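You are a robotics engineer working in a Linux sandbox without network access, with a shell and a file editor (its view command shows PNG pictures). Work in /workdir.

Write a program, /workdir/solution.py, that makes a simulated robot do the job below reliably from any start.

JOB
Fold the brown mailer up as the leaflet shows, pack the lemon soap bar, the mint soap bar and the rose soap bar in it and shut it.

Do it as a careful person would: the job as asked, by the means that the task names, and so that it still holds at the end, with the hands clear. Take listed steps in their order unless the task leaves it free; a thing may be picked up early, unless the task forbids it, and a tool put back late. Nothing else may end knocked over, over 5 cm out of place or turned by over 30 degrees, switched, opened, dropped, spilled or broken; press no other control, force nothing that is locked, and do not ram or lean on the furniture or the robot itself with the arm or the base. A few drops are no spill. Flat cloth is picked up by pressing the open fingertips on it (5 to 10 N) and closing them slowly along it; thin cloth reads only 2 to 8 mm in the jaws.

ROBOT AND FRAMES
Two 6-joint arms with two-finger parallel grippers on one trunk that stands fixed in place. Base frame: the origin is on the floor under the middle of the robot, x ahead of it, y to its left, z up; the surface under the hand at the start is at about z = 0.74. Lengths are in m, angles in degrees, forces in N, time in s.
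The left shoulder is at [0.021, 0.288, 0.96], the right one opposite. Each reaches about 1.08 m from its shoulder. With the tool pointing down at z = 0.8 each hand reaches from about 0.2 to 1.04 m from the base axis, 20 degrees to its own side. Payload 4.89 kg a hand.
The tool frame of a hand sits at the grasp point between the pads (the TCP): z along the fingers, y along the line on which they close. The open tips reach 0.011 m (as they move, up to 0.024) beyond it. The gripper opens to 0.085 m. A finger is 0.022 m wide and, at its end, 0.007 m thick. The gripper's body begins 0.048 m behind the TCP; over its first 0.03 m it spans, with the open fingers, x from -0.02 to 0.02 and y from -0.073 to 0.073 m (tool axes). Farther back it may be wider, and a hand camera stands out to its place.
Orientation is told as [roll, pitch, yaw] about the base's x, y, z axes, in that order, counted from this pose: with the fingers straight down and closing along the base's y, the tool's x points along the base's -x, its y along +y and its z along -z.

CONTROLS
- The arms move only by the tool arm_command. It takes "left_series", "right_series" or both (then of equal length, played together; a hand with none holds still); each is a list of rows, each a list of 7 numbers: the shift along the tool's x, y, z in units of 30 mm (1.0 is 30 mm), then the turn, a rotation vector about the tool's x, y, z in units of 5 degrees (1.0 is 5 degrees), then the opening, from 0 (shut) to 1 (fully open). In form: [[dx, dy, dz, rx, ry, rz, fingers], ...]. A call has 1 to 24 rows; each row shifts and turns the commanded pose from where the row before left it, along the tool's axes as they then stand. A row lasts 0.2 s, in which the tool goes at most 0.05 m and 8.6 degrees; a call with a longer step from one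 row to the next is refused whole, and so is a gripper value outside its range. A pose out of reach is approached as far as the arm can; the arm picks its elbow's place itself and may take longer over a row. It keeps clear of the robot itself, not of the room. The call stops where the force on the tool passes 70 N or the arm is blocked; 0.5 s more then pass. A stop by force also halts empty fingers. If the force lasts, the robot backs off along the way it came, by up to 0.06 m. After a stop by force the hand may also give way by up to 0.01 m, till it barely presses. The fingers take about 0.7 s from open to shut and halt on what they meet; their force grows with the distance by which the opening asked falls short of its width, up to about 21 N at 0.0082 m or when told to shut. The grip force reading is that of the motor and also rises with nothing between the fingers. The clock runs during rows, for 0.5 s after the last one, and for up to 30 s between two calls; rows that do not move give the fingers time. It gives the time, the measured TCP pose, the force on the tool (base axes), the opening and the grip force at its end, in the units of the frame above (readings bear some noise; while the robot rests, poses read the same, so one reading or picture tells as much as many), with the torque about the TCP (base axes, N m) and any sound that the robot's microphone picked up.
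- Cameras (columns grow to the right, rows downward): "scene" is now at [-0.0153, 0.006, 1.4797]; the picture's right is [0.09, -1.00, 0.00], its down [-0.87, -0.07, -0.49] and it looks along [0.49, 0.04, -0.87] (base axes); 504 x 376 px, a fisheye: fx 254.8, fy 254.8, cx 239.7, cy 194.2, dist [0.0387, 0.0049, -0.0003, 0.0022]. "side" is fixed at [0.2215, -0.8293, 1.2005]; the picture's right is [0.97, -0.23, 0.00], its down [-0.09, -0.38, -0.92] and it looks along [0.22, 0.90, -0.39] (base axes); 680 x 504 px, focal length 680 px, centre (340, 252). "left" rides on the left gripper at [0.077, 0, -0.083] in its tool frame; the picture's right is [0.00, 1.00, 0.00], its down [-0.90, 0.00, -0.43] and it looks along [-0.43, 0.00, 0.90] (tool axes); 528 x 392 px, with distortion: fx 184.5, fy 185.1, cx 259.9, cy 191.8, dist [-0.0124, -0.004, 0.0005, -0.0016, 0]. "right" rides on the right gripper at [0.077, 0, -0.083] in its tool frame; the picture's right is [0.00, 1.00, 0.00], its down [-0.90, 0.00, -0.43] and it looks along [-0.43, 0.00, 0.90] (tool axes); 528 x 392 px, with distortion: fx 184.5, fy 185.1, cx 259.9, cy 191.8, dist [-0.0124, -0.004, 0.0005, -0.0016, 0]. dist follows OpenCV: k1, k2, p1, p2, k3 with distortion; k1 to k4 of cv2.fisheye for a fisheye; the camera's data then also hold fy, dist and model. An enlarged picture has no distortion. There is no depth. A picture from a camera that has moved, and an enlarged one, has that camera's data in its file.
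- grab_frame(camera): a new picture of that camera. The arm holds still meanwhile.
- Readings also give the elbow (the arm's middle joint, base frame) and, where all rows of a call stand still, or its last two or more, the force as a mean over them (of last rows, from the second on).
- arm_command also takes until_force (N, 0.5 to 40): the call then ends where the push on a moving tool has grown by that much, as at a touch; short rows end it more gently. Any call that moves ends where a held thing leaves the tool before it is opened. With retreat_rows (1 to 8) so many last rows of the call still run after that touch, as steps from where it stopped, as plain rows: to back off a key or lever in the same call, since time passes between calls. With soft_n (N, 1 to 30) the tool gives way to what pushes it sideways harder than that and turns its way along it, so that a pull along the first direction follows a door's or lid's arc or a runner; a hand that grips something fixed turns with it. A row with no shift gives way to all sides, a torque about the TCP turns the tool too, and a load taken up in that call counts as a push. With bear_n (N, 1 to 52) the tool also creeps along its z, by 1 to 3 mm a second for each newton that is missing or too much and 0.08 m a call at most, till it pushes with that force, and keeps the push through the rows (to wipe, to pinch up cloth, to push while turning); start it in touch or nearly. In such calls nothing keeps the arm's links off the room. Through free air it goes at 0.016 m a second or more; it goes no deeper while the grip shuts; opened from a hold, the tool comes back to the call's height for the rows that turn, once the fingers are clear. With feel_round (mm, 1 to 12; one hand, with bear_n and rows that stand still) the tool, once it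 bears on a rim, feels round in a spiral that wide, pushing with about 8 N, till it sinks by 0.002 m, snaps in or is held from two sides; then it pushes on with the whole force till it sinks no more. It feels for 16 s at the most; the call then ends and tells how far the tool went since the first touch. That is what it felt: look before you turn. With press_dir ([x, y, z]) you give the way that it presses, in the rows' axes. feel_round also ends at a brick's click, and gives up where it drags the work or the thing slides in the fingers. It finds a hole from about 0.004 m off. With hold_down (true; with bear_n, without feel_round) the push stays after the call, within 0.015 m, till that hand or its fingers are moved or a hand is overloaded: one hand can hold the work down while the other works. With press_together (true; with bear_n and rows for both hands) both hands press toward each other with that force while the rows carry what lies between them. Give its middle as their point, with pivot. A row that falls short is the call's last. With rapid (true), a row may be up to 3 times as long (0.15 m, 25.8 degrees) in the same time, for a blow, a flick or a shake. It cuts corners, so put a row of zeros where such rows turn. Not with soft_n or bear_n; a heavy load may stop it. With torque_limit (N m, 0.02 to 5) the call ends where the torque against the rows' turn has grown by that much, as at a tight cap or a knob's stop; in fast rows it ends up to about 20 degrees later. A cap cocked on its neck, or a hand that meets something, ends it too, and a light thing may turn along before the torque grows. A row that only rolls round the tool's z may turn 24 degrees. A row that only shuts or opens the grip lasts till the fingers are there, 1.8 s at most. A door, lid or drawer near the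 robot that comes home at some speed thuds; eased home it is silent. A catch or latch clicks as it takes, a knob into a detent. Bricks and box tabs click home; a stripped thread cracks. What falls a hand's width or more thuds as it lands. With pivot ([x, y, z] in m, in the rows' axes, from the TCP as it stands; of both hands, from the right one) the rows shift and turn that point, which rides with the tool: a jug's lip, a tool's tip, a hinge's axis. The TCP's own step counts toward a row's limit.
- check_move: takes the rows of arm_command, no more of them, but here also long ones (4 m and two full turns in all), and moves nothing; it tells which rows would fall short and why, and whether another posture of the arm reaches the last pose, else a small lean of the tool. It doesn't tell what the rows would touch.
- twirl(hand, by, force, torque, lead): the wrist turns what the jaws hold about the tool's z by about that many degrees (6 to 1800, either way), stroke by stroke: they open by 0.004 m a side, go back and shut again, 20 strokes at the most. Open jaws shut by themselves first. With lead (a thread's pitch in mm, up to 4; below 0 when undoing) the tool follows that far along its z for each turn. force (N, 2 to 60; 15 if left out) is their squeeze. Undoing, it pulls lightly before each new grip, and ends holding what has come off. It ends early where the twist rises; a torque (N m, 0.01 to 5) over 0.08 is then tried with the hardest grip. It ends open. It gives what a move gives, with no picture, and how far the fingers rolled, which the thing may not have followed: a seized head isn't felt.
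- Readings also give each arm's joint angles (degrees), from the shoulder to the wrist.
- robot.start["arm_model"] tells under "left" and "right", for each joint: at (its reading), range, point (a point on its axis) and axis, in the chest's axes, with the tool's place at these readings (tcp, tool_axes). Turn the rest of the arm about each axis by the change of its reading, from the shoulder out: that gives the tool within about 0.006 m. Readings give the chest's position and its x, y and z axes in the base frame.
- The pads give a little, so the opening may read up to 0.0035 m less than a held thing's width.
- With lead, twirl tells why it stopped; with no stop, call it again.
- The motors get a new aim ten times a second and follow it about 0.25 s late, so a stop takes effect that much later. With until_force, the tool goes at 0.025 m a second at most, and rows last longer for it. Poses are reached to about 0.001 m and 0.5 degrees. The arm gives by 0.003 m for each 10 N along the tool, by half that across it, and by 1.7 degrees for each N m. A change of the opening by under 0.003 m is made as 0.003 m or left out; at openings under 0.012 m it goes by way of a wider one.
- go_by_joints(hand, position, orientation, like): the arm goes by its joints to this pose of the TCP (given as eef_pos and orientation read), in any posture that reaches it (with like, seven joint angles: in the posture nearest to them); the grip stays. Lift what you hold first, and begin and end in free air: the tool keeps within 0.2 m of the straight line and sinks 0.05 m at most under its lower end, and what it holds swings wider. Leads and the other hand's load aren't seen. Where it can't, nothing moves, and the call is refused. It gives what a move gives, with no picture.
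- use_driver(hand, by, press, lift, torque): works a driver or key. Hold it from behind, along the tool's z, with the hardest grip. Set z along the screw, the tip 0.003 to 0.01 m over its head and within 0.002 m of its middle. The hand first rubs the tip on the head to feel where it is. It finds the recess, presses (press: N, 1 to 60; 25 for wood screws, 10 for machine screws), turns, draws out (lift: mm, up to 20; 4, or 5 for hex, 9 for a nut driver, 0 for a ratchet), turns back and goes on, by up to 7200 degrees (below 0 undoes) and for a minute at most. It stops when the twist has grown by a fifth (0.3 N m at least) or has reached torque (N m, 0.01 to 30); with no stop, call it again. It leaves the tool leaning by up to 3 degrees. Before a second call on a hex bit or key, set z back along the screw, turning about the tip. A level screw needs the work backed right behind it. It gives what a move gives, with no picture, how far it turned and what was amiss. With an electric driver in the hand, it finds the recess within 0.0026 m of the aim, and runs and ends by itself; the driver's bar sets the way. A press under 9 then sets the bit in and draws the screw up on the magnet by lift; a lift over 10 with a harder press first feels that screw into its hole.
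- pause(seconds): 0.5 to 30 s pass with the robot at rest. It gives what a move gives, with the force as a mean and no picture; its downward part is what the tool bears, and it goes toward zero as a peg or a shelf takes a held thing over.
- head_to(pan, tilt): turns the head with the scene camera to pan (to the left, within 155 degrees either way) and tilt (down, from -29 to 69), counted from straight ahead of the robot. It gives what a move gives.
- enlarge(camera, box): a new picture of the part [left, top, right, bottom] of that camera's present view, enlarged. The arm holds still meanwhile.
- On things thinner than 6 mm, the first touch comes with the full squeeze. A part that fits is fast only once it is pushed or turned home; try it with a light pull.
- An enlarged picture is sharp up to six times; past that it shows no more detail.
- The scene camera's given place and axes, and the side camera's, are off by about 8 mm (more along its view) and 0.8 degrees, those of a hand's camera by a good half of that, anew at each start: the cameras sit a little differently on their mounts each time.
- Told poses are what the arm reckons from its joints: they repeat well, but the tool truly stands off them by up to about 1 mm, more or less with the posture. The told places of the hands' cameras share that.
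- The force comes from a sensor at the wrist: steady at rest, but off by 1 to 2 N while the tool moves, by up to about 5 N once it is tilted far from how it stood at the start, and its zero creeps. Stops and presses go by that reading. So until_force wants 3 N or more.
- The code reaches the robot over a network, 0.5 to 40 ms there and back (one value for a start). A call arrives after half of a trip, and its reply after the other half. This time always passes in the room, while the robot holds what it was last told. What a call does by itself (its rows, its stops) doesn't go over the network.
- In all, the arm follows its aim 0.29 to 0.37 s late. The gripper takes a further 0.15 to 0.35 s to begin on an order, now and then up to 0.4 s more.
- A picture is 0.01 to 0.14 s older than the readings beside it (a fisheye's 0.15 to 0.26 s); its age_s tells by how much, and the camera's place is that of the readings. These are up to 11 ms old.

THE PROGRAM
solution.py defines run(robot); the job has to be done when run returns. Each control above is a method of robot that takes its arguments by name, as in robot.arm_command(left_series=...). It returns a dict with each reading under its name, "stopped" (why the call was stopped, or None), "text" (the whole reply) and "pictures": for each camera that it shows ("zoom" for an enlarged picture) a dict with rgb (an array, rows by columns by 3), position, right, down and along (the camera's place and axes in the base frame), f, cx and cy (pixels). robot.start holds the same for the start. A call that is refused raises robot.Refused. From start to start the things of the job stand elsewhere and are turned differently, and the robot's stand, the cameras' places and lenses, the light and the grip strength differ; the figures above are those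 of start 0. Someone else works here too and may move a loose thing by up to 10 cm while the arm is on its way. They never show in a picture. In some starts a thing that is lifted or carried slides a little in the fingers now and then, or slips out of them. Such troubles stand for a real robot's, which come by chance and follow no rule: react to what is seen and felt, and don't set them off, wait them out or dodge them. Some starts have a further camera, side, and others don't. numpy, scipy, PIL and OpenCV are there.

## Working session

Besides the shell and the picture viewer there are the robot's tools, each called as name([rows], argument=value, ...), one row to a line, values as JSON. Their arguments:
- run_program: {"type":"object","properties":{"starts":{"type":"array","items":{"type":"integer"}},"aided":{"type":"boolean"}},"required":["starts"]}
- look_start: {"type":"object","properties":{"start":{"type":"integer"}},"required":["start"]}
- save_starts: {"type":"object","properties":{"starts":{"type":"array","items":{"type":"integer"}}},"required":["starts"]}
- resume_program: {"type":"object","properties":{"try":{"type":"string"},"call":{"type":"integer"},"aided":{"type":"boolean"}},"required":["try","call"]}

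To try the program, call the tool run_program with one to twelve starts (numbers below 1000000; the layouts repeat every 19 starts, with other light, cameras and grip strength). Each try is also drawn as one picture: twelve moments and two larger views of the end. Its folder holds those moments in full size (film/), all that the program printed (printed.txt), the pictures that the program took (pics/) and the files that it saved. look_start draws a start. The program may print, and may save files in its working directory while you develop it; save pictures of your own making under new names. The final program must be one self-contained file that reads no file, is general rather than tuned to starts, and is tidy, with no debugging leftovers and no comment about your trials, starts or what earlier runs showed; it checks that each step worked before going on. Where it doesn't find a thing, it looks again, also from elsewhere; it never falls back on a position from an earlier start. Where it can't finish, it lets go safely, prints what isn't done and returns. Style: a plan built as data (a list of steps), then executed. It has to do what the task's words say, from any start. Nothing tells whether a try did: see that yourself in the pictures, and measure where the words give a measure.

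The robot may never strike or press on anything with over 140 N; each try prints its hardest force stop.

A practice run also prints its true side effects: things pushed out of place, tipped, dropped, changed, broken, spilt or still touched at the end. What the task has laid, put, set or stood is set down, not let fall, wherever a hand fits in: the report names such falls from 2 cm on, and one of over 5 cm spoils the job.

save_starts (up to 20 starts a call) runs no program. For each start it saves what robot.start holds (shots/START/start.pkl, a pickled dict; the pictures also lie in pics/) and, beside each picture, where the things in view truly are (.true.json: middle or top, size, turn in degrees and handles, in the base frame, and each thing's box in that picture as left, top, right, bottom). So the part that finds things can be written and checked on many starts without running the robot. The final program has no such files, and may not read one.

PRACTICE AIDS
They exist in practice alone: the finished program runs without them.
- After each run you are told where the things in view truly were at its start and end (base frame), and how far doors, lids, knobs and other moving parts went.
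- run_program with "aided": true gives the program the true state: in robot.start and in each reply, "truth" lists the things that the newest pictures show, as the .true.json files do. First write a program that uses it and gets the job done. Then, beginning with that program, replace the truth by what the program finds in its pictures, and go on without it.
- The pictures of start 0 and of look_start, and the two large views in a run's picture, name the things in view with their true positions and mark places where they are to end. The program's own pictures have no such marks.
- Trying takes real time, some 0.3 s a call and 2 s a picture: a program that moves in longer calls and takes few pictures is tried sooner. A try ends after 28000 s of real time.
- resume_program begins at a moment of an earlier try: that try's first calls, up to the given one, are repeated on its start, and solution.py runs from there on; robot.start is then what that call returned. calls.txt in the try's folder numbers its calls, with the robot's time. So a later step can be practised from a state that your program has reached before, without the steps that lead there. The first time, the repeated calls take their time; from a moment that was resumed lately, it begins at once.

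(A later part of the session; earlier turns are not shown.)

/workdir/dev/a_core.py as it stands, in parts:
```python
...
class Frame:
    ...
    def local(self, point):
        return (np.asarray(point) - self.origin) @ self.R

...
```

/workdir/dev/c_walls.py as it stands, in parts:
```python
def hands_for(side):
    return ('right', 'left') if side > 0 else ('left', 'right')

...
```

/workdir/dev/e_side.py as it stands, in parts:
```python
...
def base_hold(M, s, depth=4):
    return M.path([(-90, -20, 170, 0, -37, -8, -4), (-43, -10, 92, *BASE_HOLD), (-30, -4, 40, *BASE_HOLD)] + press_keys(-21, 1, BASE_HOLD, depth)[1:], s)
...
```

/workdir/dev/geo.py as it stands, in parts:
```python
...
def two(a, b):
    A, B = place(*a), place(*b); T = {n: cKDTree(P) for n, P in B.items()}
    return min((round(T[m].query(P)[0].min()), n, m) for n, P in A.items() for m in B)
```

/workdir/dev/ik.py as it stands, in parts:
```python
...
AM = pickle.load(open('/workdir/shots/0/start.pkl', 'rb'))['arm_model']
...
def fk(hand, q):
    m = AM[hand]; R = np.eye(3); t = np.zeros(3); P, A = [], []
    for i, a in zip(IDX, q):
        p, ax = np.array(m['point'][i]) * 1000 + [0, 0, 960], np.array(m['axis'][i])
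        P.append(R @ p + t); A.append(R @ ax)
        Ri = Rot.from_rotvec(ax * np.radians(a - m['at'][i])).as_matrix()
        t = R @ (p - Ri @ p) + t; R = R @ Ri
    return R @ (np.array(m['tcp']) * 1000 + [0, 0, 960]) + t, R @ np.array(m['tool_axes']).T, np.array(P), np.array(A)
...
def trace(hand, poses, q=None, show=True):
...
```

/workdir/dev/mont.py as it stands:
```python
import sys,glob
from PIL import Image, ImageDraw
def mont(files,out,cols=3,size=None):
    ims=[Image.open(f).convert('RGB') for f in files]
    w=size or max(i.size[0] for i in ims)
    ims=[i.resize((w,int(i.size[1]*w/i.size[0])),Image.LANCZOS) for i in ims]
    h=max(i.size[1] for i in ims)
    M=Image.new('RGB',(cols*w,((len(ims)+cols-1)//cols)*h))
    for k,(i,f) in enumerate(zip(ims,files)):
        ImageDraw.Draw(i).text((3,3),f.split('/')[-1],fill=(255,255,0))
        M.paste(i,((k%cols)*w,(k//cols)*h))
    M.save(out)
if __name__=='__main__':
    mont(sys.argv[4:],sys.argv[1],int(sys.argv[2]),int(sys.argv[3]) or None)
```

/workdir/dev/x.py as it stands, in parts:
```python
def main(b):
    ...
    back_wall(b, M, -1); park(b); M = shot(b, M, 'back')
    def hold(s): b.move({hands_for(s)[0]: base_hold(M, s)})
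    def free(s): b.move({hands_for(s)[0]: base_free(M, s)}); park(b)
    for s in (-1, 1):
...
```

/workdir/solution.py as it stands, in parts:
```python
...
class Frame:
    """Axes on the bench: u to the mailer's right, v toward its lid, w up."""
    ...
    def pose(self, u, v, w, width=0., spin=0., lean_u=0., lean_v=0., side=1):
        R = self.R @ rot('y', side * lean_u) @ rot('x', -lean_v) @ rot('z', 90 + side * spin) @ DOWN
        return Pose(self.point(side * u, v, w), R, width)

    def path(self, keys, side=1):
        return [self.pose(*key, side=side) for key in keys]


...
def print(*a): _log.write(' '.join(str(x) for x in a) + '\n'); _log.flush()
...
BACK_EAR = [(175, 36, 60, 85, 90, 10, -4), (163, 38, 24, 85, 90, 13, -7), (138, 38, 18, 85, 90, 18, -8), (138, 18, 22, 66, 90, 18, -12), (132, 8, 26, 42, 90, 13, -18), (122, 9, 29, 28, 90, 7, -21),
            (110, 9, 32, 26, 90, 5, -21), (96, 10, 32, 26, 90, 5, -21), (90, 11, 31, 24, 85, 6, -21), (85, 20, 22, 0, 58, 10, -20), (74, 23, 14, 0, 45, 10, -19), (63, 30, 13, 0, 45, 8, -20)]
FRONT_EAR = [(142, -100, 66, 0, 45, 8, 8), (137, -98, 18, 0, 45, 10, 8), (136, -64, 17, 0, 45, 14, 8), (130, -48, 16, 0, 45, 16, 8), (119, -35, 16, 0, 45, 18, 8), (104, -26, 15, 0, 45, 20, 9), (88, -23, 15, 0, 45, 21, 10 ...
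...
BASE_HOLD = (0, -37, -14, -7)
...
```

run_program(starts=[7,8,9], aided=true)

```text
start 7: the program ran to its end; ended at 132 s after 58 calls; force stops 0; side effects: parcel is still touched; parcel left back ear is still touched; picture: runs/053_start7/film.png
truly, at the start (base frame, m): brown mailer middle [0.367, -0.056, 0.741], turned -85.0 degrees; lemon soap bar middle [0.651, 0.232, 0.748], turned -114.0 degrees; brown mailer inside top [0.371, -0.056, 0.743], turned -85.0 degrees; mint soap bar middle [0.606, -0.25, 0.748], turned 68.0 degrees; rose soap bar middle [0.659, -0.151, 0.748], turned -148.0 degrees; filter housing middle [0.615, -0.403, 0.789], turned -90.0 degrees; filter housing middle [0.525, -0.403, 0.789], turned -90.0 degrees; silt cartridge middle [0.61, -0.485, 0.783], turned -90.0 degrees; mineral cartridge middle [0.53, -0.485, 0.783], turned -90.0 degrees; filter housing middle [0.435, -0.403, 0.789], turned -90.0 degrees; carbon cartridge middle [0.45, -0.485, 0.783], turned -90.0 degrees; brown mailer right lid wing middle [0.54, -0.147, 0.741], turned to 0.0 degrees (shut 90.0, open 0.0); brown mailer right inner wall middle [0.384, -0.249, 0.741], turned to -0.0 degrees (shut 90.0, open 0.0); brown mailer right back ear middle [0.458, -0.162, 0.741], turned to 0.0 degrees (shut 90.0, open 0.0); soap parcel leaflet middle [0.82, -0.028, 0.873], turned -87.0 degrees; brown mailer left lid wing middle [0.522, 0.062, 0.741], turned to 0.0 degrees (shut 90.0, open 0.0)
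truly, at the end (base frame, m): brown mailer middle [0.369, -0.057, 0.741], turned -85.0 degrees; lemon soap bar middle [0.651, 0.232, 0.748], turned -114.0 degrees; brown mailer inside top [0.373, -0.057, 0.743], turned -85.0 degrees; mint soap bar middle [0.606, -0.25, 0.748], turned 68.0 degrees; rose soap bar middle [0.659, -0.151, 0.748], turned -148.0 degrees; brown mailer left back ear middle [0.393, 0.049, 0.771], turned to 52.3 degrees (shut 90.0, open 0.0); brown mailer left outer wall middle [0.359, 0.067, 0.741], turned to 0.0 degrees (shut 90.0, open 0.0); brown mailer front wall middle [0.317, -0.061, 0.773], turned to 87.4 degrees (shut 90.0, open 0.0); brown mailer left wall top middle [0.356, 0.102, 0.742], turned to 0.3 degrees (shut 90.0, open 0.0); brown mailer back wall middle [0.419, -0.053, 0.773], turned to 92.7 degrees (shut 90.0, open 0.0); brown mailer left front ear middle [0.3, 0.049, 0.771], turned to -20.2 degrees (shut 90.0, open 0.0); brown mailer left inner wall middle [0.354, 0.136, 0.742], turned to 0.1 degrees (shut 90.0, open 0.0); brown mailer left lid wing middle [0.407, 0.051, 0.854], turned to 0.6 degrees (shut 90.0, open 0.0); brown mailer lid middle [0.416, -0.053, 0.854], turned to -1.2 degrees (shut 90.0, open 0.0); brown mailer right front ear middle [0.318, -0.173, 0.771], turned to -20.2 degrees (shut 90.0, open 0.0); brown mailer right back ear middle [0.433, -0.164, 0.772], turned to -12.9 degrees (shut 90.0, open 0.0)
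truly, parts that move: brown mailer right lid wing turns from 90 (shut) to 0 (open) degrees: 0 at the start, 0 to 0.4 on the way, 0.4 at the end; brown mailer right inner wall turns from 90 (shut) to 0 (open) degrees: -0 at the start, -0 to 0.7 on the way, 0.5 at the end; brown mailer right back ear turns from 90 (shut) to 0 (open) degrees: 0 at the start, -27.8 to 0.7 on the way, -12.9 at the end; brown mailer left lid wing turns from 90 (shut) to 0 (open) degrees: 0 at the start, 0 to 0.6 on the way, 0.6 at the end; brown mailer right wall top turns from 90 (shut) to 0 (open) degrees: -0 at the start, -0.7 to -0 on the way, -0.5 at the end; brown mailer right outer wall turns from 90 (shut) to 0 (open) degrees: -0 at the start, -0 to 0.1 on the way, 0.1 at the end; brown mailer left inner wall turns from 90 (shut) to 0 (open) degrees: -0 at the start, -0 to 0.1 on the way, 0.1 at the end; brown mailer right front ear turns from 90 (shut) to 0 (open) degrees: -0 at the start, -40.3 to -0 on the way, -20.2 at the end

start 8: the program ran to its end; ended at 138 s after 58 calls; force stops 0; side effects: parcel is still touched; parcel left back ear is still touched; picture: runs/053_start8/film.png
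truly, at the start (base frame, m): brown mailer middle [0.479, 0.046, 0.741], turned -100.0 degrees; lemon soap bar middle [0.625, 0.222, 0.748], turned 118.0 degrees; brown mailer inside top [0.483, 0.045, 0.743], turned -100.0 degrees; mint soap bar middle [0.617, -0.168, 0.748], turned 23.0 degrees; rose soap bar middle [0.715, -0.137, 0.748], turned -175.0 degrees; filter housing middle [0.715, -0.303, 0.789], turned -90.0 degrees; silt cartridge middle [0.71, -0.385, 0.783], turned -90.0 degrees; filter housing middle [0.625, -0.303, 0.789], turned -90.0 degrees; mineral cartridge middle [0.63, -0.385, 0.783], turned -90.0 degrees; brown mailer left inner wall middle [0.513, 0.236, 0.741], turned to -0.0 degrees (shut 90.0, open 0.0); red ringed valve middle [0.6, 0.43, 0.774], turned -90.0 degrees; brown mailer left wall top middle [0.507, 0.203, 0.741], turned to -0.0 degrees (shut 90.0, open 0.0); brown mailer left back ear middle [0.579, 0.142, 0.741], turned to 0.0 degrees (shut 90.0, open 0.0); brown mailer left outer wall middle [0.501, 0.169, 0.741], turned to -0.0 degrees (shut 90.0, open 0.0); blue button middle [0.67, 0.43, 0.747], turned -90.0 degrees; carbon cartridge middle [0.55, -0.385, 0.783], turned -90.0 degrees
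truly, at the end (base frame, m): brown mailer middle [0.483, 0.044, 0.741], turned -100.0 degrees; lemon soap bar middle [0.625, 0.222, 0.748], turned 118.0 degrees; brown mailer inside top [0.487, 0.043, 0.743], turned -100.0 degrees; mint soap bar middle [0.617, -0.168, 0.748], turned 23.0 degrees; rose soap bar middle [0.715, -0.137, 0.748], turned -175.0 degrees; brown mailer left back ear middle [0.533, 0.14, 0.771], turned to 54.2 degrees (shut 90.0, open 0.0); brown mailer left outer wall middle [0.505, 0.167, 0.742], turned to 0.0 degrees (shut 90.0, open 0.0); brown mailer front wall middle [0.431, 0.053, 0.773], turned to 88.1 degrees (shut 90.0, open 0.0); brown mailer left wall top middle [0.511, 0.202, 0.742], turned to 0.1 degrees (shut 90.0, open 0.0); brown mailer back wall middle [0.533, 0.035, 0.773], turned to 91.0 degrees (shut 90.0, open 0.0); brown mailer left front ear middle [0.444, 0.164, 0.771], turned to -18.2 degrees (shut 90.0, open 0.0); brown mailer left inner wall middle [0.517, 0.235, 0.742], turned to 0.0 degrees (shut 90.0, open 0.0); brown mailer left lid wing middle [0.551, 0.139, 0.854], turned to 0.3 degrees (shut 90.0, open 0.0); brown mailer lid middle [0.533, 0.035, 0.854], turned to -0.8 degrees (shut 90.0, open 0.0); brown mailer right front ear middle [0.405, -0.055, 0.771], turned to -18.2 degrees (shut 90.0, open 0.0); brown mailer right back ear middle [0.518, -0.076, 0.772], turned to -12.3 degrees (shut 90.0, open 0.0)
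truly, parts that move: brown mailer left inner wall turns from 90 (shut) to 0 (open) degrees: -0 at the start, -0 to -0 on the way, 0 at the end; brown mailer left wall top turns from 90 (shut) to 0 (open) degrees: -0 at the start, -0 to 0.1 on the way, 0.1 at the end; brown mailer left back ear turns from 90 (shut) to 0 (open) degrees: 0 at the start, -27.4 to 54.2 on the way, 54.2 at the end; brown mailer left outer wall turns from 90 (shut) to 0 (open) degrees: -0 at the start, -0 to 0.1 on the way, 0 at the end; brown mailer left front ear turns from 90 (shut) to 0 (open) degrees: -0 at the start, -36.6 to -0 on the way, -18.2 at the end; brown mailer right inner wall turns from 90 (shut) to 0 (open) degrees: -0 at the start, -0 to 0.6 on the way, 0.3 at the end; brown mailer right wall top turns from 90 (shut) to 0 (open) degrees: -0 at the start, -0.5 to -0 on the way, -0.3 at the end; brown mailer right outer wall turns from 90 (shut) to 0 (open) degrees: -0 at the start, -0 to -0 on the way, 0 at the end

start 9: the program ran to its end; ended at 138 s after 58 calls; force stops 0; side effects: parcel is still touched; parcel left back ear is still touched; picture: runs/053_start9/film.png
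truly, at the start (base frame, m): brown mailer middle [0.486, 0.008, 0.741], turned -114.0 degrees; lemon soap bar middle [0.712, 0.223, 0.748], turned 140.0 degrees; brown mailer inside top [0.49, 0.006, 0.743], turned -114.0 degrees; mint soap bar middle [0.532, -0.198, 0.748], turned 70.0 degrees; rose soap bar middle [0.688, -0.221, 0.748], turned 111.0 degrees; filter housing middle [0.575, -0.353, 0.789], turned -90.0 degrees; filter housing middle [0.665, -0.353, 0.789], turned -90.0 degrees; filter housing middle [0.485, -0.353, 0.789], turned -90.0 degrees; mineral cartridge middle [0.58, -0.435, 0.783], turned -90.0 degrees; silt cartridge middle [0.66, -0.435, 0.783], turned -90.0 degrees; brown mailer right lid wing middle [0.593, -0.156, 0.741], turned to 0.0 degrees (shut 90.0, open 0.0); carbon cartridge middle [0.5, -0.435, 0.783], turned -90.0 degrees; brown mailer right back ear middle [0.515, -0.128, 0.741], turned to 0.0 degrees (shut 90.0, open 0.0); brown mailer left inner wall middle [0.566, 0.184, 0.741], turned to -0.0 degrees (shut 90.0, open 0.0); brown mailer tuck flap middle [0.707, -0.092, 0.741], turned to -0.0 degrees (shut 90.0, open 0.0); brown mailer left wall top middle [0.552, 0.153, 0.741], turned to -0.0 degrees (shut 90.0, open 0.0)
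truly, at the end (base frame, m): brown mailer middle [0.488, 0.007, 0.741], turned -114.0 degrees; lemon soap bar middle [0.712, 0.223, 0.748], turned 140.0 degrees; brown mailer inside top [0.492, 0.005, 0.743], turned -114.0 degrees; mint soap bar middle [0.532, -0.198, 0.748], turned 70.0 degrees; rose soap bar middle [0.688, -0.221, 0.748], turned 111.0 degrees; brown mailer left back ear middle [0.561, 0.087, 0.772], turned to 54.9 degrees (shut 90.0, open 0.0); brown mailer left outer wall middle [0.539, 0.121, 0.741], turned to 0.0 degrees (shut 90.0, open 0.0); brown mailer left wall top middle [0.553, 0.153, 0.742], turned to 0.0 degrees (shut 90.0, open 0.0); brown mailer front wall middle [0.441, 0.028, 0.773], turned to 88.8 degrees (shut 90.0, open 0.0); brown mailer back wall middle [0.537, -0.015, 0.773], turned to 88.0 degrees (shut 90.0, open 0.0); brown mailer left front ear middle [0.479, 0.132, 0.771], turned to -19.8 degrees (shut 90.0, open 0.0); brown mailer left inner wall middle [0.567, 0.184, 0.742], turned to -0.0 degrees (shut 90.0, open 0.0); brown mailer left lid wing middle [0.582, 0.08, 0.854], turned to 0.3 degrees (shut 90.0, open 0.0); brown mailer lid middle [0.54, -0.016, 0.854], turned to -0.8 degrees (shut 90.0, open 0.0); brown mailer right front ear middle [0.389, -0.071, 0.771], turned to -19.8 degrees (shut 90.0, open 0.0); brown mailer right back ear middle [0.495, -0.119, 0.771], turned to -11.9 degrees (shut 90.0, open 0.0)
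truly, parts that move: brown mailer right lid wing turns from 90 (shut) to 0 (open) degrees: 0 at the start, 0 to 0.3 on the way, 0.3 at the end; brown mailer right back ear turns from 90 (shut) to 0 (open) degrees: 0 at the start, -26.8 to 0.7 on the way, -11.9 at the end; brown mailer left inner wall turns from 90 (shut) to 0 (open) degrees: -0 at the start, -0 to -0 on the way, -0 at the end; brown mailer tuck flap turns from 90 (shut) to 0 (open) degrees: -0 at the start, -50.6 to 89.3 on the way, -1.7 at the end; brown mailer left wall top turns from 90 (shut) to 0 (open) degrees: -0 at the start, -0 to -0 on the way, 0 at the end; brown mailer right inner wall turns from 90 (shut) to 0 (open) degrees: -0 at the start, -0 to 0.6 on the way, 0.4 at the end; brown mailer right wall top turns from 90 (shut) to 0 (open) degrees: -0 at the start, -0.6 to -0 on the way, -0.4 at the end; brown mailer left front ear turns from 90 (shut) to 0 (open) degrees: -0 at the start, -39.5 to -0 on the way, -19.8 at the end
```

```bash
cd /workdir; cat runs/053_start7/log.txt | cut -c1-260; for k in 8 9; do tail -7 runs/053_start$k/log.txt | cut -c1-260; done
```

```text
  shot flat M0.1,-0.0/0.0
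hold | r -17.8,27.4,5.0 F 3,-10,42 | 
edge | l -28.1,-124.3,0.7 F -0,-12,7 | M-0.3,1.0/-0.1
raised | l -28.6,-122.9,4.3 F 2,-8,-2 | FW=3 M-0.6,2.1/-0.3
lifted 5.1 | l -28.8,-113.1,32.9 F -2,-14,3 | FW=31 M-0.8,3.5/-0.3
off | FW=11
over | l -27.8,-21.9,26.4 F -3,-10,17 | r -18.3,31.1,5.2 F 1,0,39 | FW=145 LFE=-19 RFE=-19
dwell | l -28.0,-19.5,23.3 F -1,-5,8 | FW=150 LFE=-40 RFE=-40
back | FW=89 LFE=-20 RFE=-20
free | M0.0,2.5/-0.3
  shot front 
hold | r 20.2,131.2,5.2 F 3,-5,31 | M-0.1,-0.1/0.1
edge | l 9.1,277.0,0.6 F 1,5,3 | 
raised | l 9.2,276.3,4.9 F 2,7,-2 | TF=4
lifted 5.4 | l 8.9,266.8,31.3 F -1,8,0 | TF=33
off | TF=8
pinch | l 9.4,214.5,36.3 F -1,0,10 w2.7 | TF=89
rehold | r 192.6,0.0,3.0 F -1,-4,31 w59.9 | 
pulled | l 9.9,-67.2,147.1 F 0,-4,6 w2.7 | r 192.6,0.0,3.0 F -1,-3,32 w59.9 | L=7 TF=-50
free | L=1 M0.0,0.9/-0.2 TF=-1
behind | l 8.8,67.8,42.8 F -1,1,-2 | BW=84
over | l 10.1,20.9,28.9 F -3,10,20 | r 192.6,-0.0,2.9 F -1,-3,31 w59.7 | BW=141 LBE=-6 M0.2,-1.2/0.5 RBE=-6
dwell | l 10.1,17.5,24.6 F -1,4,10 | BW=148 FW=88 L=0 LBE=-28 RBE=-28
back | BW=88 LBE=-13 RBE=-13
free | 
   ( stopped in row 3 (right hand): the held thing left the tool; )
  shot back 
  shot held M-0.4,0.1/-0.0
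behind | l -138.7,38.1,18.6 F 1,-1,-1 w85.0 | 
e35 | l -132.6,8.6,26.3 F -2,1,0 w42.4 | BW=94 LBE=34
TROUBLE short: ['left hand out of reach, approached as far as the arm can: row 3 (row 3: the arm would meet the other arm; short by 0.007 m and 1.0 degrees)']
at | l -125.4,8.1,29.4 F -8,1,1 w26.5 | r -21.9,0.8,4.6 F 10,-4,25 | BW=93 L=-1 LBE=52
ALL BW=93 FW=88 L=-1 LBE=52 LFE=-20 RBE=-13 RFE=-20
END 131.8
  shot held M-0.0,-0.1/-0.0
behind | l -137.4,37.1,17.8 F 0,0,1 w85.0 | 
e35 | l -131.9,7.7,26.0 F 0,1,-0 w42.8 | BW=91 L=0 LBE=39
TROUBLE short: ['left hand out of reach, approached as far as the arm can: row 3 (row 3: the arm would meet the other arm; short by 0.007 m and 1.0 degrees)']
at | l -124.0,8.9,28.5 F -8,2,1 w26.4 | r -21.3,1.5,4.9 F 10,-4,24 | LBE=54
ALL BW=91 FW=89 LBE=54 LFE=-18 RBE=-12 RFE=-18
END 138.1
  shot held BW=93
behind | l -138.2,36.8,18.4 F 2,1,0 w84.8 | BW=87 M-0.3,-0.1/-0.1
e35 | l -132.2,7.8,26.1 F 2,2,0 w42.4 | BW=88 L=-0 LBE=40
TROUBLE short: ['left hand out of reach, approached as far as the arm can: row 3 (row 3: the arm would meet the other arm; short by 0.007 m and 1.0 degrees)']
at | l -125.2,8.3,28.5 F -5,4,1 w26.4 | r -22.7,2.1,5.1 F 8,-1,21 | LBE=55
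ALL BW=88 FW=89 LBE=55 LFE=-20 RBE=-12 RFE=-20 TF=-1
END 138.4
```

```bash
cd /workdir; for r in 036 037 038; do echo $r; grep -n -A3 "^BASE_HOLD\|^def base_hold" runs/${r}_start0/solution.py | head -8; sed -n '/^def main/,$p' runs/${r}_start0/solution.py; done; cut -c1-200 runs/038_start0/log.txt; python3 - <<'EOF'
import sys; sys.path.insert(0,'dev')
from fake import *
import geo
M=Frame(0,0,0,0)
h=M.pose(-21,1,-4,*BASE_HOLD)
for k in BACK_EAR[3:]+FRONT_EAR[4:]:
    p=M.pose(*k); 
    ax=lambda p,ls:[p.tip-p.R[:,2]*l for l in ls]
    print(k, geo.two((h.tip,h.R,0),(p.tip,p.R,p.width)), [int(np.linalg.norm(a-b)) for a,b in zip(ax(h,(120,170,266)),ax(p,(120,170,266)))])
EOF
```

```text
036
261:BASE_HOLD = (0, -37, -14, -7)
262:def base_hold(M, s, depth=4):
263-    return M.path([(-90, -20, 170, 0, -37, -8, -4), (-43, -10, 92, *BASE_HOLD), (-30, -4, 40, *BASE_HOLD)] + press_keys(-21, 1, BASE_HOLD, depth)[1:], s)
264-def base_free(M, s):
265-    return M.path([(-21, 1, 8, *BASE_HOLD), (-30, -4, 40, *BASE_HOLD), (-43, -10, 92, *BASE_HOLD), (-110, -20, 150, 0, -37, -8, -4)], s)
def main(b):
    M = true_frame(b.reply); st(b, M, 'start')
    lean_back(b, M, -1); fold_ears(b, M, -1)
    resync(b, 'right')
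    b.move({'left': flap_hold(M, -1)[1:], 'right': M.path([(195, 0, 100, 56, 90, 5, 0)])}); st(b, M, 'hold', 'left')
    fold_ears(b, true_frame(b.reply), 1); right_walls(b, true_frame(b.reply), 1); alla()
    M = true_frame(b.reply)
    b.move({'left': M.path([(192, 0, 20, 56, 90, 5, 0), (190, -10, 120, 20, 70, 0, 0)], -1)})
    side_up(b, M, 1); side_roll(b, true_frame(b.reply), 1); snap(b, (130, 100, 400, 330), 'right'); snap(b, (150, 150, 500, 480))
037
261:BASE_HOLD = (0, -37, -14, -7)
262:def base_hold(M, s, depth=4):
263-    return M.path([(-90, -20, 170, 0, -37, -8, -4), (-43, -10, 92, *BASE_HOLD), (-30, -4, 40, *BASE_HOLD)] + press_keys(-21, 1, BASE_HOLD, depth)[1:], s)
264-def base_free(M, s):
265-    return M.path([(-21, 1, 8, *BASE_HOLD), (-30, -4, 40, *BASE_HOLD), (-43, -10, 92, *BASE_HOLD), (-110, -20, 150, 0, -37, -8, -4)], s)
def main(b):
    M = true_frame(b.reply); st(b, M, 'start')
    lean_back(b, M, -1)
    p = b.aim['right']; b.move({'right': [Pose(p.tip + [0, 0, 8], p.R, 75), Pose(p.tip + [0, 0, 60], p.R, 75)]}); b.aim['right'] = b.measured('right')
    b.move({'right': M.path([(170, -10, 150, 20, 60, 0, 0)]) + base_hold(M, -1)}); st(b, M, 'hold', 'right')
    fold_ears(b, M, -1)
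    M = true_frame(b.reply)
    b.move({'right': base_free(M, -1) + M.path([(175, 10, 140, 60, 70, 5, 0)])})
    b.move({'left': base_hold(M, 1)}); st(b, M, 'hold', 'left')
    fold_ears(b, true_frame(b.reply), 1); right_walls(b, true_frame(b.reply), 1); alla(); print(b.reply['clock'])
    M = true_frame(b.reply)
    side_up(b, M, 1); side_roll(b, true_frame(b.reply), 1); snap(b, (130, 130, 400, 360), 'right'); snap(b, (150, 150, 500, 480))
038
257:BASE_HOLD = (0, -37, -14, -7)
258:def base_hold(M, s, depth=4):
259-    return M.path([(-90, -20, 170, 0, -37, -8, -4), (-43, -10, 92, *BASE_HOLD), (-30, -4, 40, *BASE_HOLD)] + press_keys(-21, 1, BASE_HOLD, depth)[1:], s)
260-def base_free(M, s):
261-    return M.path([(-21, 1, 8, *BASE_HOLD), (-30, -4, 40, *BASE_HOLD), (-43, -10, 92, *BASE_HOLD), (-110, -20, 150, 0, -37, -8, -4)], s)
def main(b):
    M = true_frame(b.reply); st(b, M, 'start')
    p = b.aim['right']; b.move({'right': [Pose(p.tip + [0, 0, 8], p.R, 75), Pose(p.tip + [0, 0, 60], p.R, 75)]}); b.aim['right'] = b.measured('right')
    b.move({'right': M.path([(170, -10, 150, 20, 60, 0, 0)]) + base_hold(M, -1)}); st(b, M, 'hold', 'right')
    fold_ears(b, M, -1)
    M = true_frame(b.reply)
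    b.move({'right': base_free(M, -1) + M.path([(175, 10, 140, 60, 70, 5, 0)])})
    b.move({'left': base_hold(M, 1)}); st(b, M, 'hold', 'left')
    fold_ears(b, true_frame(b.reply), 1); right_walls(b, true_frame(b.reply), 1); alla(); print(b.reply['clock'])
    M = true_frame(b.reply)
    side_up(b, M, 1); side_roll(b, true_frame(b.reply), 1); snap(b, (130, 130, 400, 360), 'right'); snap(b, (150, 150, 500, 480))
start | LBE=-12 M0.0,0.0/0.0 RBE=-12 RFE=-18
hold | r 20.7,1.1,5.3 F 3,-4,23 | BW=87 FW=88 LFE=-18
behind | l -138.3,37.0,18.0 F -1,0,-2 w85.0 | 
e35 | l -132.6,7.7,25.7 F -1,3,-1 w42.3 | BW=94 LBE=36
e110 | l -90.3,10.2,30.7 F -1,1,-1 w23.2 | BW=86 LBE=109
max | l -63.4,28.8,13.1 F -1,-0,-1 | BW=81 LBE=156
dwell | 
done | LBE=93
e120 | l -88.4,-23.5,15.1 F -2,-0,-0 | FW=90 LFE=114
max | l -61.4,-27.3,14.9 F -1,-0,-1 | BW=80 FW=82 LBE=96 LFE=153
dwell | 
done | FW=81 LBE=93 LFE=91
hold | l -20.9,1.1,5.0 F -4,-4,22 | 
behind | r 138.0,37.3,18.0 F 1,-0,0 w85.0 | 
e35 | r 132.1,8.3,26.1 F 2,1,-3 w42.1 | BW=93 RBE=37
e110 | r 90.7,10.8,31.5 F 3,0,-1 w22.8 | BW=82 RBE=108
max | r 63.7,30.7,12.8 F 2,-2,-1 | BW=78 RBE=157
dwell | BW=77
done | RBE=94
e120 | r 88.1,-22.7,15.5 F 2,1,0 | FW=88 RFE=115
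max | r 61.4,-26.1,15.3 F 1,0,0 | FW=82 RFE=152
dwell | 
done | FW=81 RFE=90
front up | r 60.3,-61.3,52.4 F 1,-2,-0 | FW=93
back up | r 40.8,56.8,51.6 F -1,1,2 | BW=92 FW=89
done | BW=88
ALL BW=88 FW=89 LBE=93 LFE=91 RBE=94 RFE=90
199.6
hold | l -21.5,0.8,5.0 F -1,-2,24 | 
edge | r 232.8,-12.1,0.5 F 5,-1,4 | 
curl | r 206.2,-11.7,52.4 F 7,1,6 | RIW=43 RWT=10
off | RIW=17 RWT=0
mid | r 150.5,-11.6,93.2 F 1,1,1 | M-3.6,0.1/0.1 RIW=46 ROW=37 RWT=14
up | r 53.7,-11.3,92.3 F 1,1,1 | l -23.5,0.7,4.9 F -6,-2,24 | RIW=51 ROW=90
a(54, 112, 92) | r 83.4,-11.3,92.5 F -1,1,2 w57.5 | M-0.1,-0.1/0.1
a(48, 108, 64) | r 79.0,-11.8,64.1 F 1,2,2 w60.7 | RIW=87
a(53, 97, 46) | r 75.7,-11.5,46.3 F -0,1,1 w43.9 | RIW=112 RWT=12
TROUBLE stopped: stopped in row 4 (right hand): the held thing left the tool; the commanded pose is now the measured one
at | l -20.2,0.3,5.7 F 0,-1,2 | r 82.0,-11.5,24.8 F 1,-0,3 w23.9 | RBE=90 RIW=136 RWT=22
ALL BW=88 FW=89 LBE=93 LFE=91 RBE=90 RFE=90 RIW=136 ROW=90 RWT=22
END 217.6
(138, 18, 22, 66, 90, 18, -12) (104, 'link-', 'block') [225, 252, 303]
(132, 8, 26, 42, 90, 13, -18) (89, 'link-', 'block') [209, 232, 277]
(122, 9, 29, 28, 90, 7, -21) (69, 'link-', 'block') [188, 207, 244]
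(110, 9, 32, 26, 90, 5, -21) (56, 'link-', 'block') [173, 190, 225]
(96, 10, 32, 26, 90, 5, -21) (44, 'link-', 'block') [160, 177, 211]
(90, 11, 31, 24, 85, 6, -21) (40, 'link-', 'block') [155, 173, 209]
(85, 20, 22, 0, 58, 10, -20) (44, 'link-', 'link+') [156, 176, 217]
(74, 23, 14, 0, 45, 10, -19) (22, 'link-', 'link+') [144, 164, 205]
(63, 30, 13, 0, 45, 8, -20) (8, 'link-', 'link+') [129, 147, 185]
(119, -35, 16, 0, 45, 18, 8) (89, 'link-', 'link+') [206, 233, 287]
(104, -26, 15, 0, 45, 20, 9) (77, 'link-', 'link+') [195, 224, 282]
(88, -23, 15, 0, 45, 21, 10) (62, 'link-', 'link+') [181, 211, 272]
(74, -22, 15, 0, 45, 20, 11) (47, 'link-', 'link+') [165, 195, 255]
(61, -26, 15, 0, 45, 18, 12) (31, 'link-', 'link+') [148, 177, 234]
```

```bash
cd /workdir; python3 dev/mont.py pics/m.png 2 800 runs/053_start7/film/11*.png runs/053_start9/film/11*.png; cat > dev/t.py <<'EOF'
from fake import *
def segd(a,b,c,d):
    t=np.linspace(0,1,15)[:,None]; return np.linalg.norm((a+(b-a)*t)[:,None]-(c+(d-c)*t)[None],axis=2).min()
print(np.round(np.array(AM['left']['point'])*1000), np.round(AM['left']['axis'],2), AM['left']['tcp'])
for name,M in (('0',Frame(355,-44,740,-96)),('7',Frame(369,-57,740,-85)),('8',Frame(483,44,740,-100)),('9',Frame(488,7,740,-114))):
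  for s in ((-1,1) if name=='0' else (-1,)):
    W,H=hands_for(s)
    qh=trace(H,base_hold(M,-s),show=False)[-1][0]; Ph=fk(H,qh)[2]
    out=trace(W,M.path(BACK_EAR,s),show=False)
    print(name,s,'hold',np.round(qh), np.round(M.local(Ph[3:])).tolist())
    for i in (5,6,8,11):
        q=out[i][0]; P=fk(W,q)[2]
        print('   ',i,np.round(q),np.round(M.local(P[3:])).tolist(), np.round(np.linalg.norm(P[3:,None]-Ph[None,3:],axis=2)).tolist())
EOF
python3 dev/t.py
```

```text
[[ 60. 420.   0.]
 [ 21. 288.   0.]
 [ 21. 288.   0.]
 [129. 392. 418.]
 [484. 287. 289.]
 [448. 165. 289.]
 [544. 137. 189.]] [[ 0.    0.   -1.  ]
 [ 0.28  0.96  0.  ]
 [ 0.    0.    0.  ]
 [ 0.28  0.96  0.  ]
 [-0.28 -0.96  0.  ]
 [ 0.96 -0.28  0.  ]
 [-0.    0.    1.  ]] [0.5438, 0.1366, 0.047]
0 -1 hold [ 45.  29. 118. 140. 104.  88.] [[72.0, 5.0, 264.0], [-8.0, -94.0, 264.0], [-61.0, -19.0, 156.0]]
    5 [ 33.  21. 143. 186.  93. -63.] [[-307.0, -112.0, 238.0], [-194.0, -169.0, 238.0], [-141.0, -50.0, 182.0]] [[398.0, 302.0, 276.0], [319.0, 203.0, 217.0], [235.0, 162.0, 90.0]]
    6 [ 36.  21. 141. 183.  96. -61.] [[-288.0, -105.0, 244.0], [-178.0, -168.0, 244.0], [-124.0, -50.0, 186.0]] [[377.0, 282.0, 258.0], [304.0, 187.0, 208.0], [218.0, 146.0, 76.0]]
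    8 [ 37.  23. 138. 182.  96. -54.] [[-273.0, -98.0, 242.0], [-165.0, -164.0, 242.0], [-106.0, -48.0, 185.0]] [[361.0, 266.0, 242.0], [292.0, 173.0, 198.0], [202.0, 134.0, 61.0]]
    11 [ 38.  28. 134. 183.  94. -12.] [[-255.0, -73.0, 225.0], [-147.0, -140.0, 224.0], [-85.0, -27.0, 167.0]] [[339.0, 251.0, 213.0], [266.0, 152.0, 164.0], [187.0, 140.0, 28.0]]
0 1 hold [ 52.  35. 107. 136. 105.  83.] [[-75.0, -9.0, 261.0], [13.0, -101.0, 261.0], [61.0, -19.0, 156.0]]
    5 [ 24.  17. 155. 194.  95. -59.] [[309.0, -103.0, 238.0], [199.0, -167.0, 238.0], [141.0, -50.0, 183.0]] [[396.0, 296.0, 274.0], [317.0, 198.0, 218.0], [233.0, 158.0, 90.0]]
    6 [ 28.  16. 152. 189.  98. -57.] [[289.0, -94.0, 245.0], [184.0, -164.0, 245.0], [123.0, -50.0, 186.0]] [[374.0, 277.0, 256.0], [302.0, 183.0, 210.0], [216.0, 143.0, 76.0]]
    8 [ 30.  17. 150. 188.  98. -49.] [[274.0, -86.0, 243.0], [171.0, -160.0, 243.0], [106.0, -48.0, 185.0]] [[357.0, 262.0, 239.0], [289.0, 170.0, 199.0], [200.0, 131.0, 61.0]]
    11 [ 30.  23. 146. 190.  96.  -8.] [[255.0, -62.0, 225.0], [153.0, -137.0, 225.0], [85.0, -27.0, 168.0]] [[336.0, 248.0, 211.0], [264.0, 149.0, 164.0], [186.0, 139.0, 28.0]]
7 -1 hold [ 44.  28. 121. 146. 105.  75.] [[77.0, -30.0, 258.0], [-22.0, -109.0, 258.0], [-61.0, -19.0, 156.0]]
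    5 [ 38.  22. 141. 183.  99. -47.] [[-309.0, -69.0, 241.0], [-216.0, -155.0, 241.0], [-141.0, -50.0, 182.0]] [[388.0, 290.0, 267.0], [319.0, 200.0, 223.0], [231.0, 152.0, 90.0]]
    6 [ 40.  22. 138. 178. 101. -46.] [[-289.0, -63.0, 248.0], [-199.0, -153.0, 248.0], [-124.0, -50.0, 186.0]] [[367.0, 270.0, 249.0], [302.0, 182.0, 213.0], [214.0, 137.0, 76.0]]
    8 [ 41.  23. 135. 177. 101. -39.] [[-272.0, -57.0, 246.0], [-185.0, -149.0, 246.0], [-106.0, -48.0, 185.0]] [[350.0, 255.0, 233.0], [288.0, 168.0, 201.0], [198.0, 127.0, 61.0]]
    11 [ 41.  28. 131. 179.  99.   1.] [[-254.0, -35.0, 227.0], [-165.0, -127.0, 227.0], [-85.0, -27.0, 167.0]] [[332.0, 245.0, 206.0], [263.0, 147.0, 166.0], [185.0, 137.0, 28.0]]
8 -1 hold [ 42.  43.  90. 126. 104.  89.] [[71.0, 9.0, 264.0], [-6.0, -92.0, 264.0], [-61.0, -19.0, 156.0]]
    5 [ 12.  24. 136. 182.  84. -86.] [[-282.0, -176.0, 239.0], [-155.0, -179.0, 239.0], [-141.0, -50.0, 182.0]] [[399.0, 289.0, 283.0], [295.0, 174.0, 203.0], [235.0, 163.0, 90.0]]
    6 [ 14.  24. 135. 180.  87. -84.] [[-266.0, -169.0, 243.0], [-139.0, -179.0, 243.0], [-124.0, -50.0, 186.0]] [[382.0, 271.0, 268.0], [283.0, 160.0, 198.0], [218.0, 147.0, 76.0]]
    8 [ 17.  25. 134. 180.  87. -77.] [[-253.0, -162.0, 241.0], [-127.0, -177.0, 241.0], [-106.0, -48.0, 185.0]] [[367.0, 257.0, 254.0], [272.0, 149.0, 191.0], [203.0, 135.0, 61.0]]
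    11 [ 19.  30. 129. 180.  86. -34.] [[-237.0, -134.0, 225.0], [-112.0, -153.0, 225.0], [-85.0, -27.0, 167.0]] [[342.0, 238.0, 222.0], [248.0, 128.0, 159.0], [187.0, 141.0, 28.0]]
9 -1 hold [ 39.  41.  93. 125. 103. 100.] [[61.0, 36.0, 268.0], [3.0, -77.0, 268.0], [-61.0, -19.0, 156.0]]
    5 [ 14.  28. 127. 175.  80. -97.] [[-261.0, -201.0, 241.0], [-136.0, -179.0, 241.0], [-141.0, -50.0, 182.0]] [[401.0, 293.0, 284.0], [292.0, 174.0, 196.0], [236.0, 169.0, 90.0]]
    6 [ 16.  27. 127. 175.  83. -95.] [[-245.0, -196.0, 244.0], [-119.0, -179.0, 244.0], [-124.0, -50.0, 186.0]] [[385.0, 276.0, 270.0], [282.0, 161.0, 192.0], [220.0, 153.0, 76.0]]
    8 [ 18.  28. 126. 175.  82. -88.] [[-233.0, -190.0, 243.0], [-107.0, -178.0, 243.0], [-106.0, -48.0, 185.0]] [[372.0, 263.0, 258.0], [273.0, 151.0, 186.0], [205.0, 140.0, 61.0]]
    11 [ 21.  32. 122. 174.  81. -45.] [[-219.0, -162.0, 227.0], [-92.0, -155.0, 227.0], [-85.0, -27.0, 167.0]] [[346.0, 241.0, 225.0], [248.0, 130.0, 156.0], [188.0, 143.0, 28.0]]
```

View /workdir/pics/m.png

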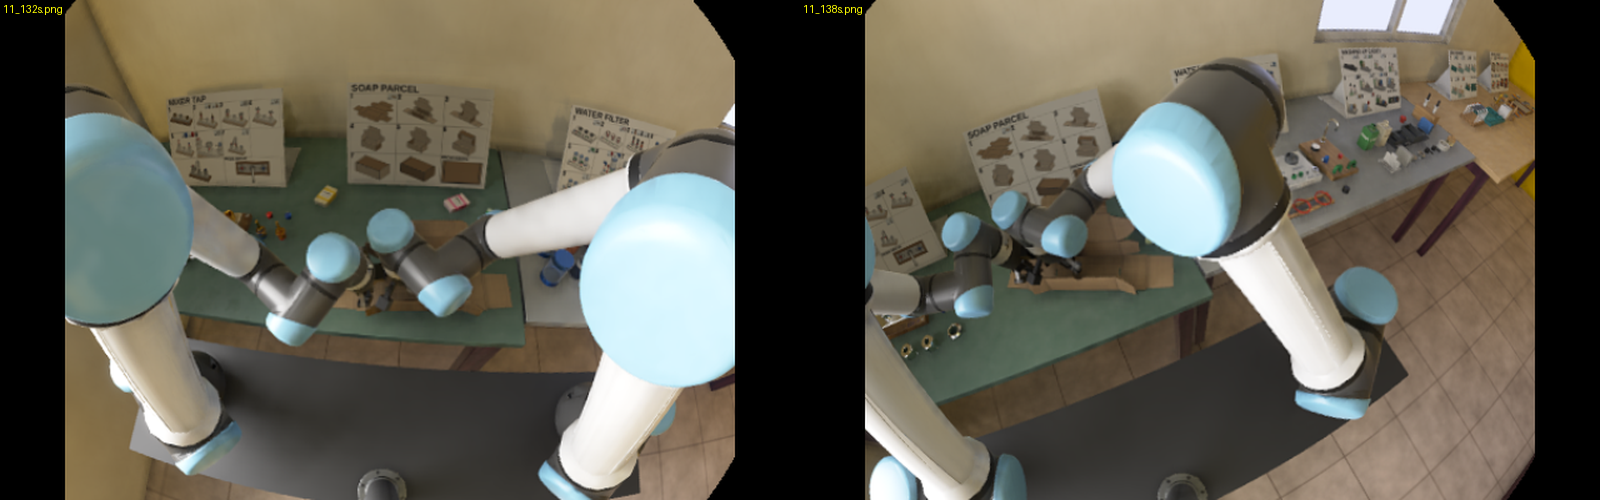

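```bash
cd /workdir; sed -i 's/hands_for(s)\[0\]: base_hold(M, s)/hands_for(s)[0]: base_hold(M, -s)/; s/hands_for(s)\[0\]: base_free(M, s)/hands_for(s)[0]: base_free(M, -s)/' dev/x.py dev/fake.py; dev/mk
```

```text
(no output)
```

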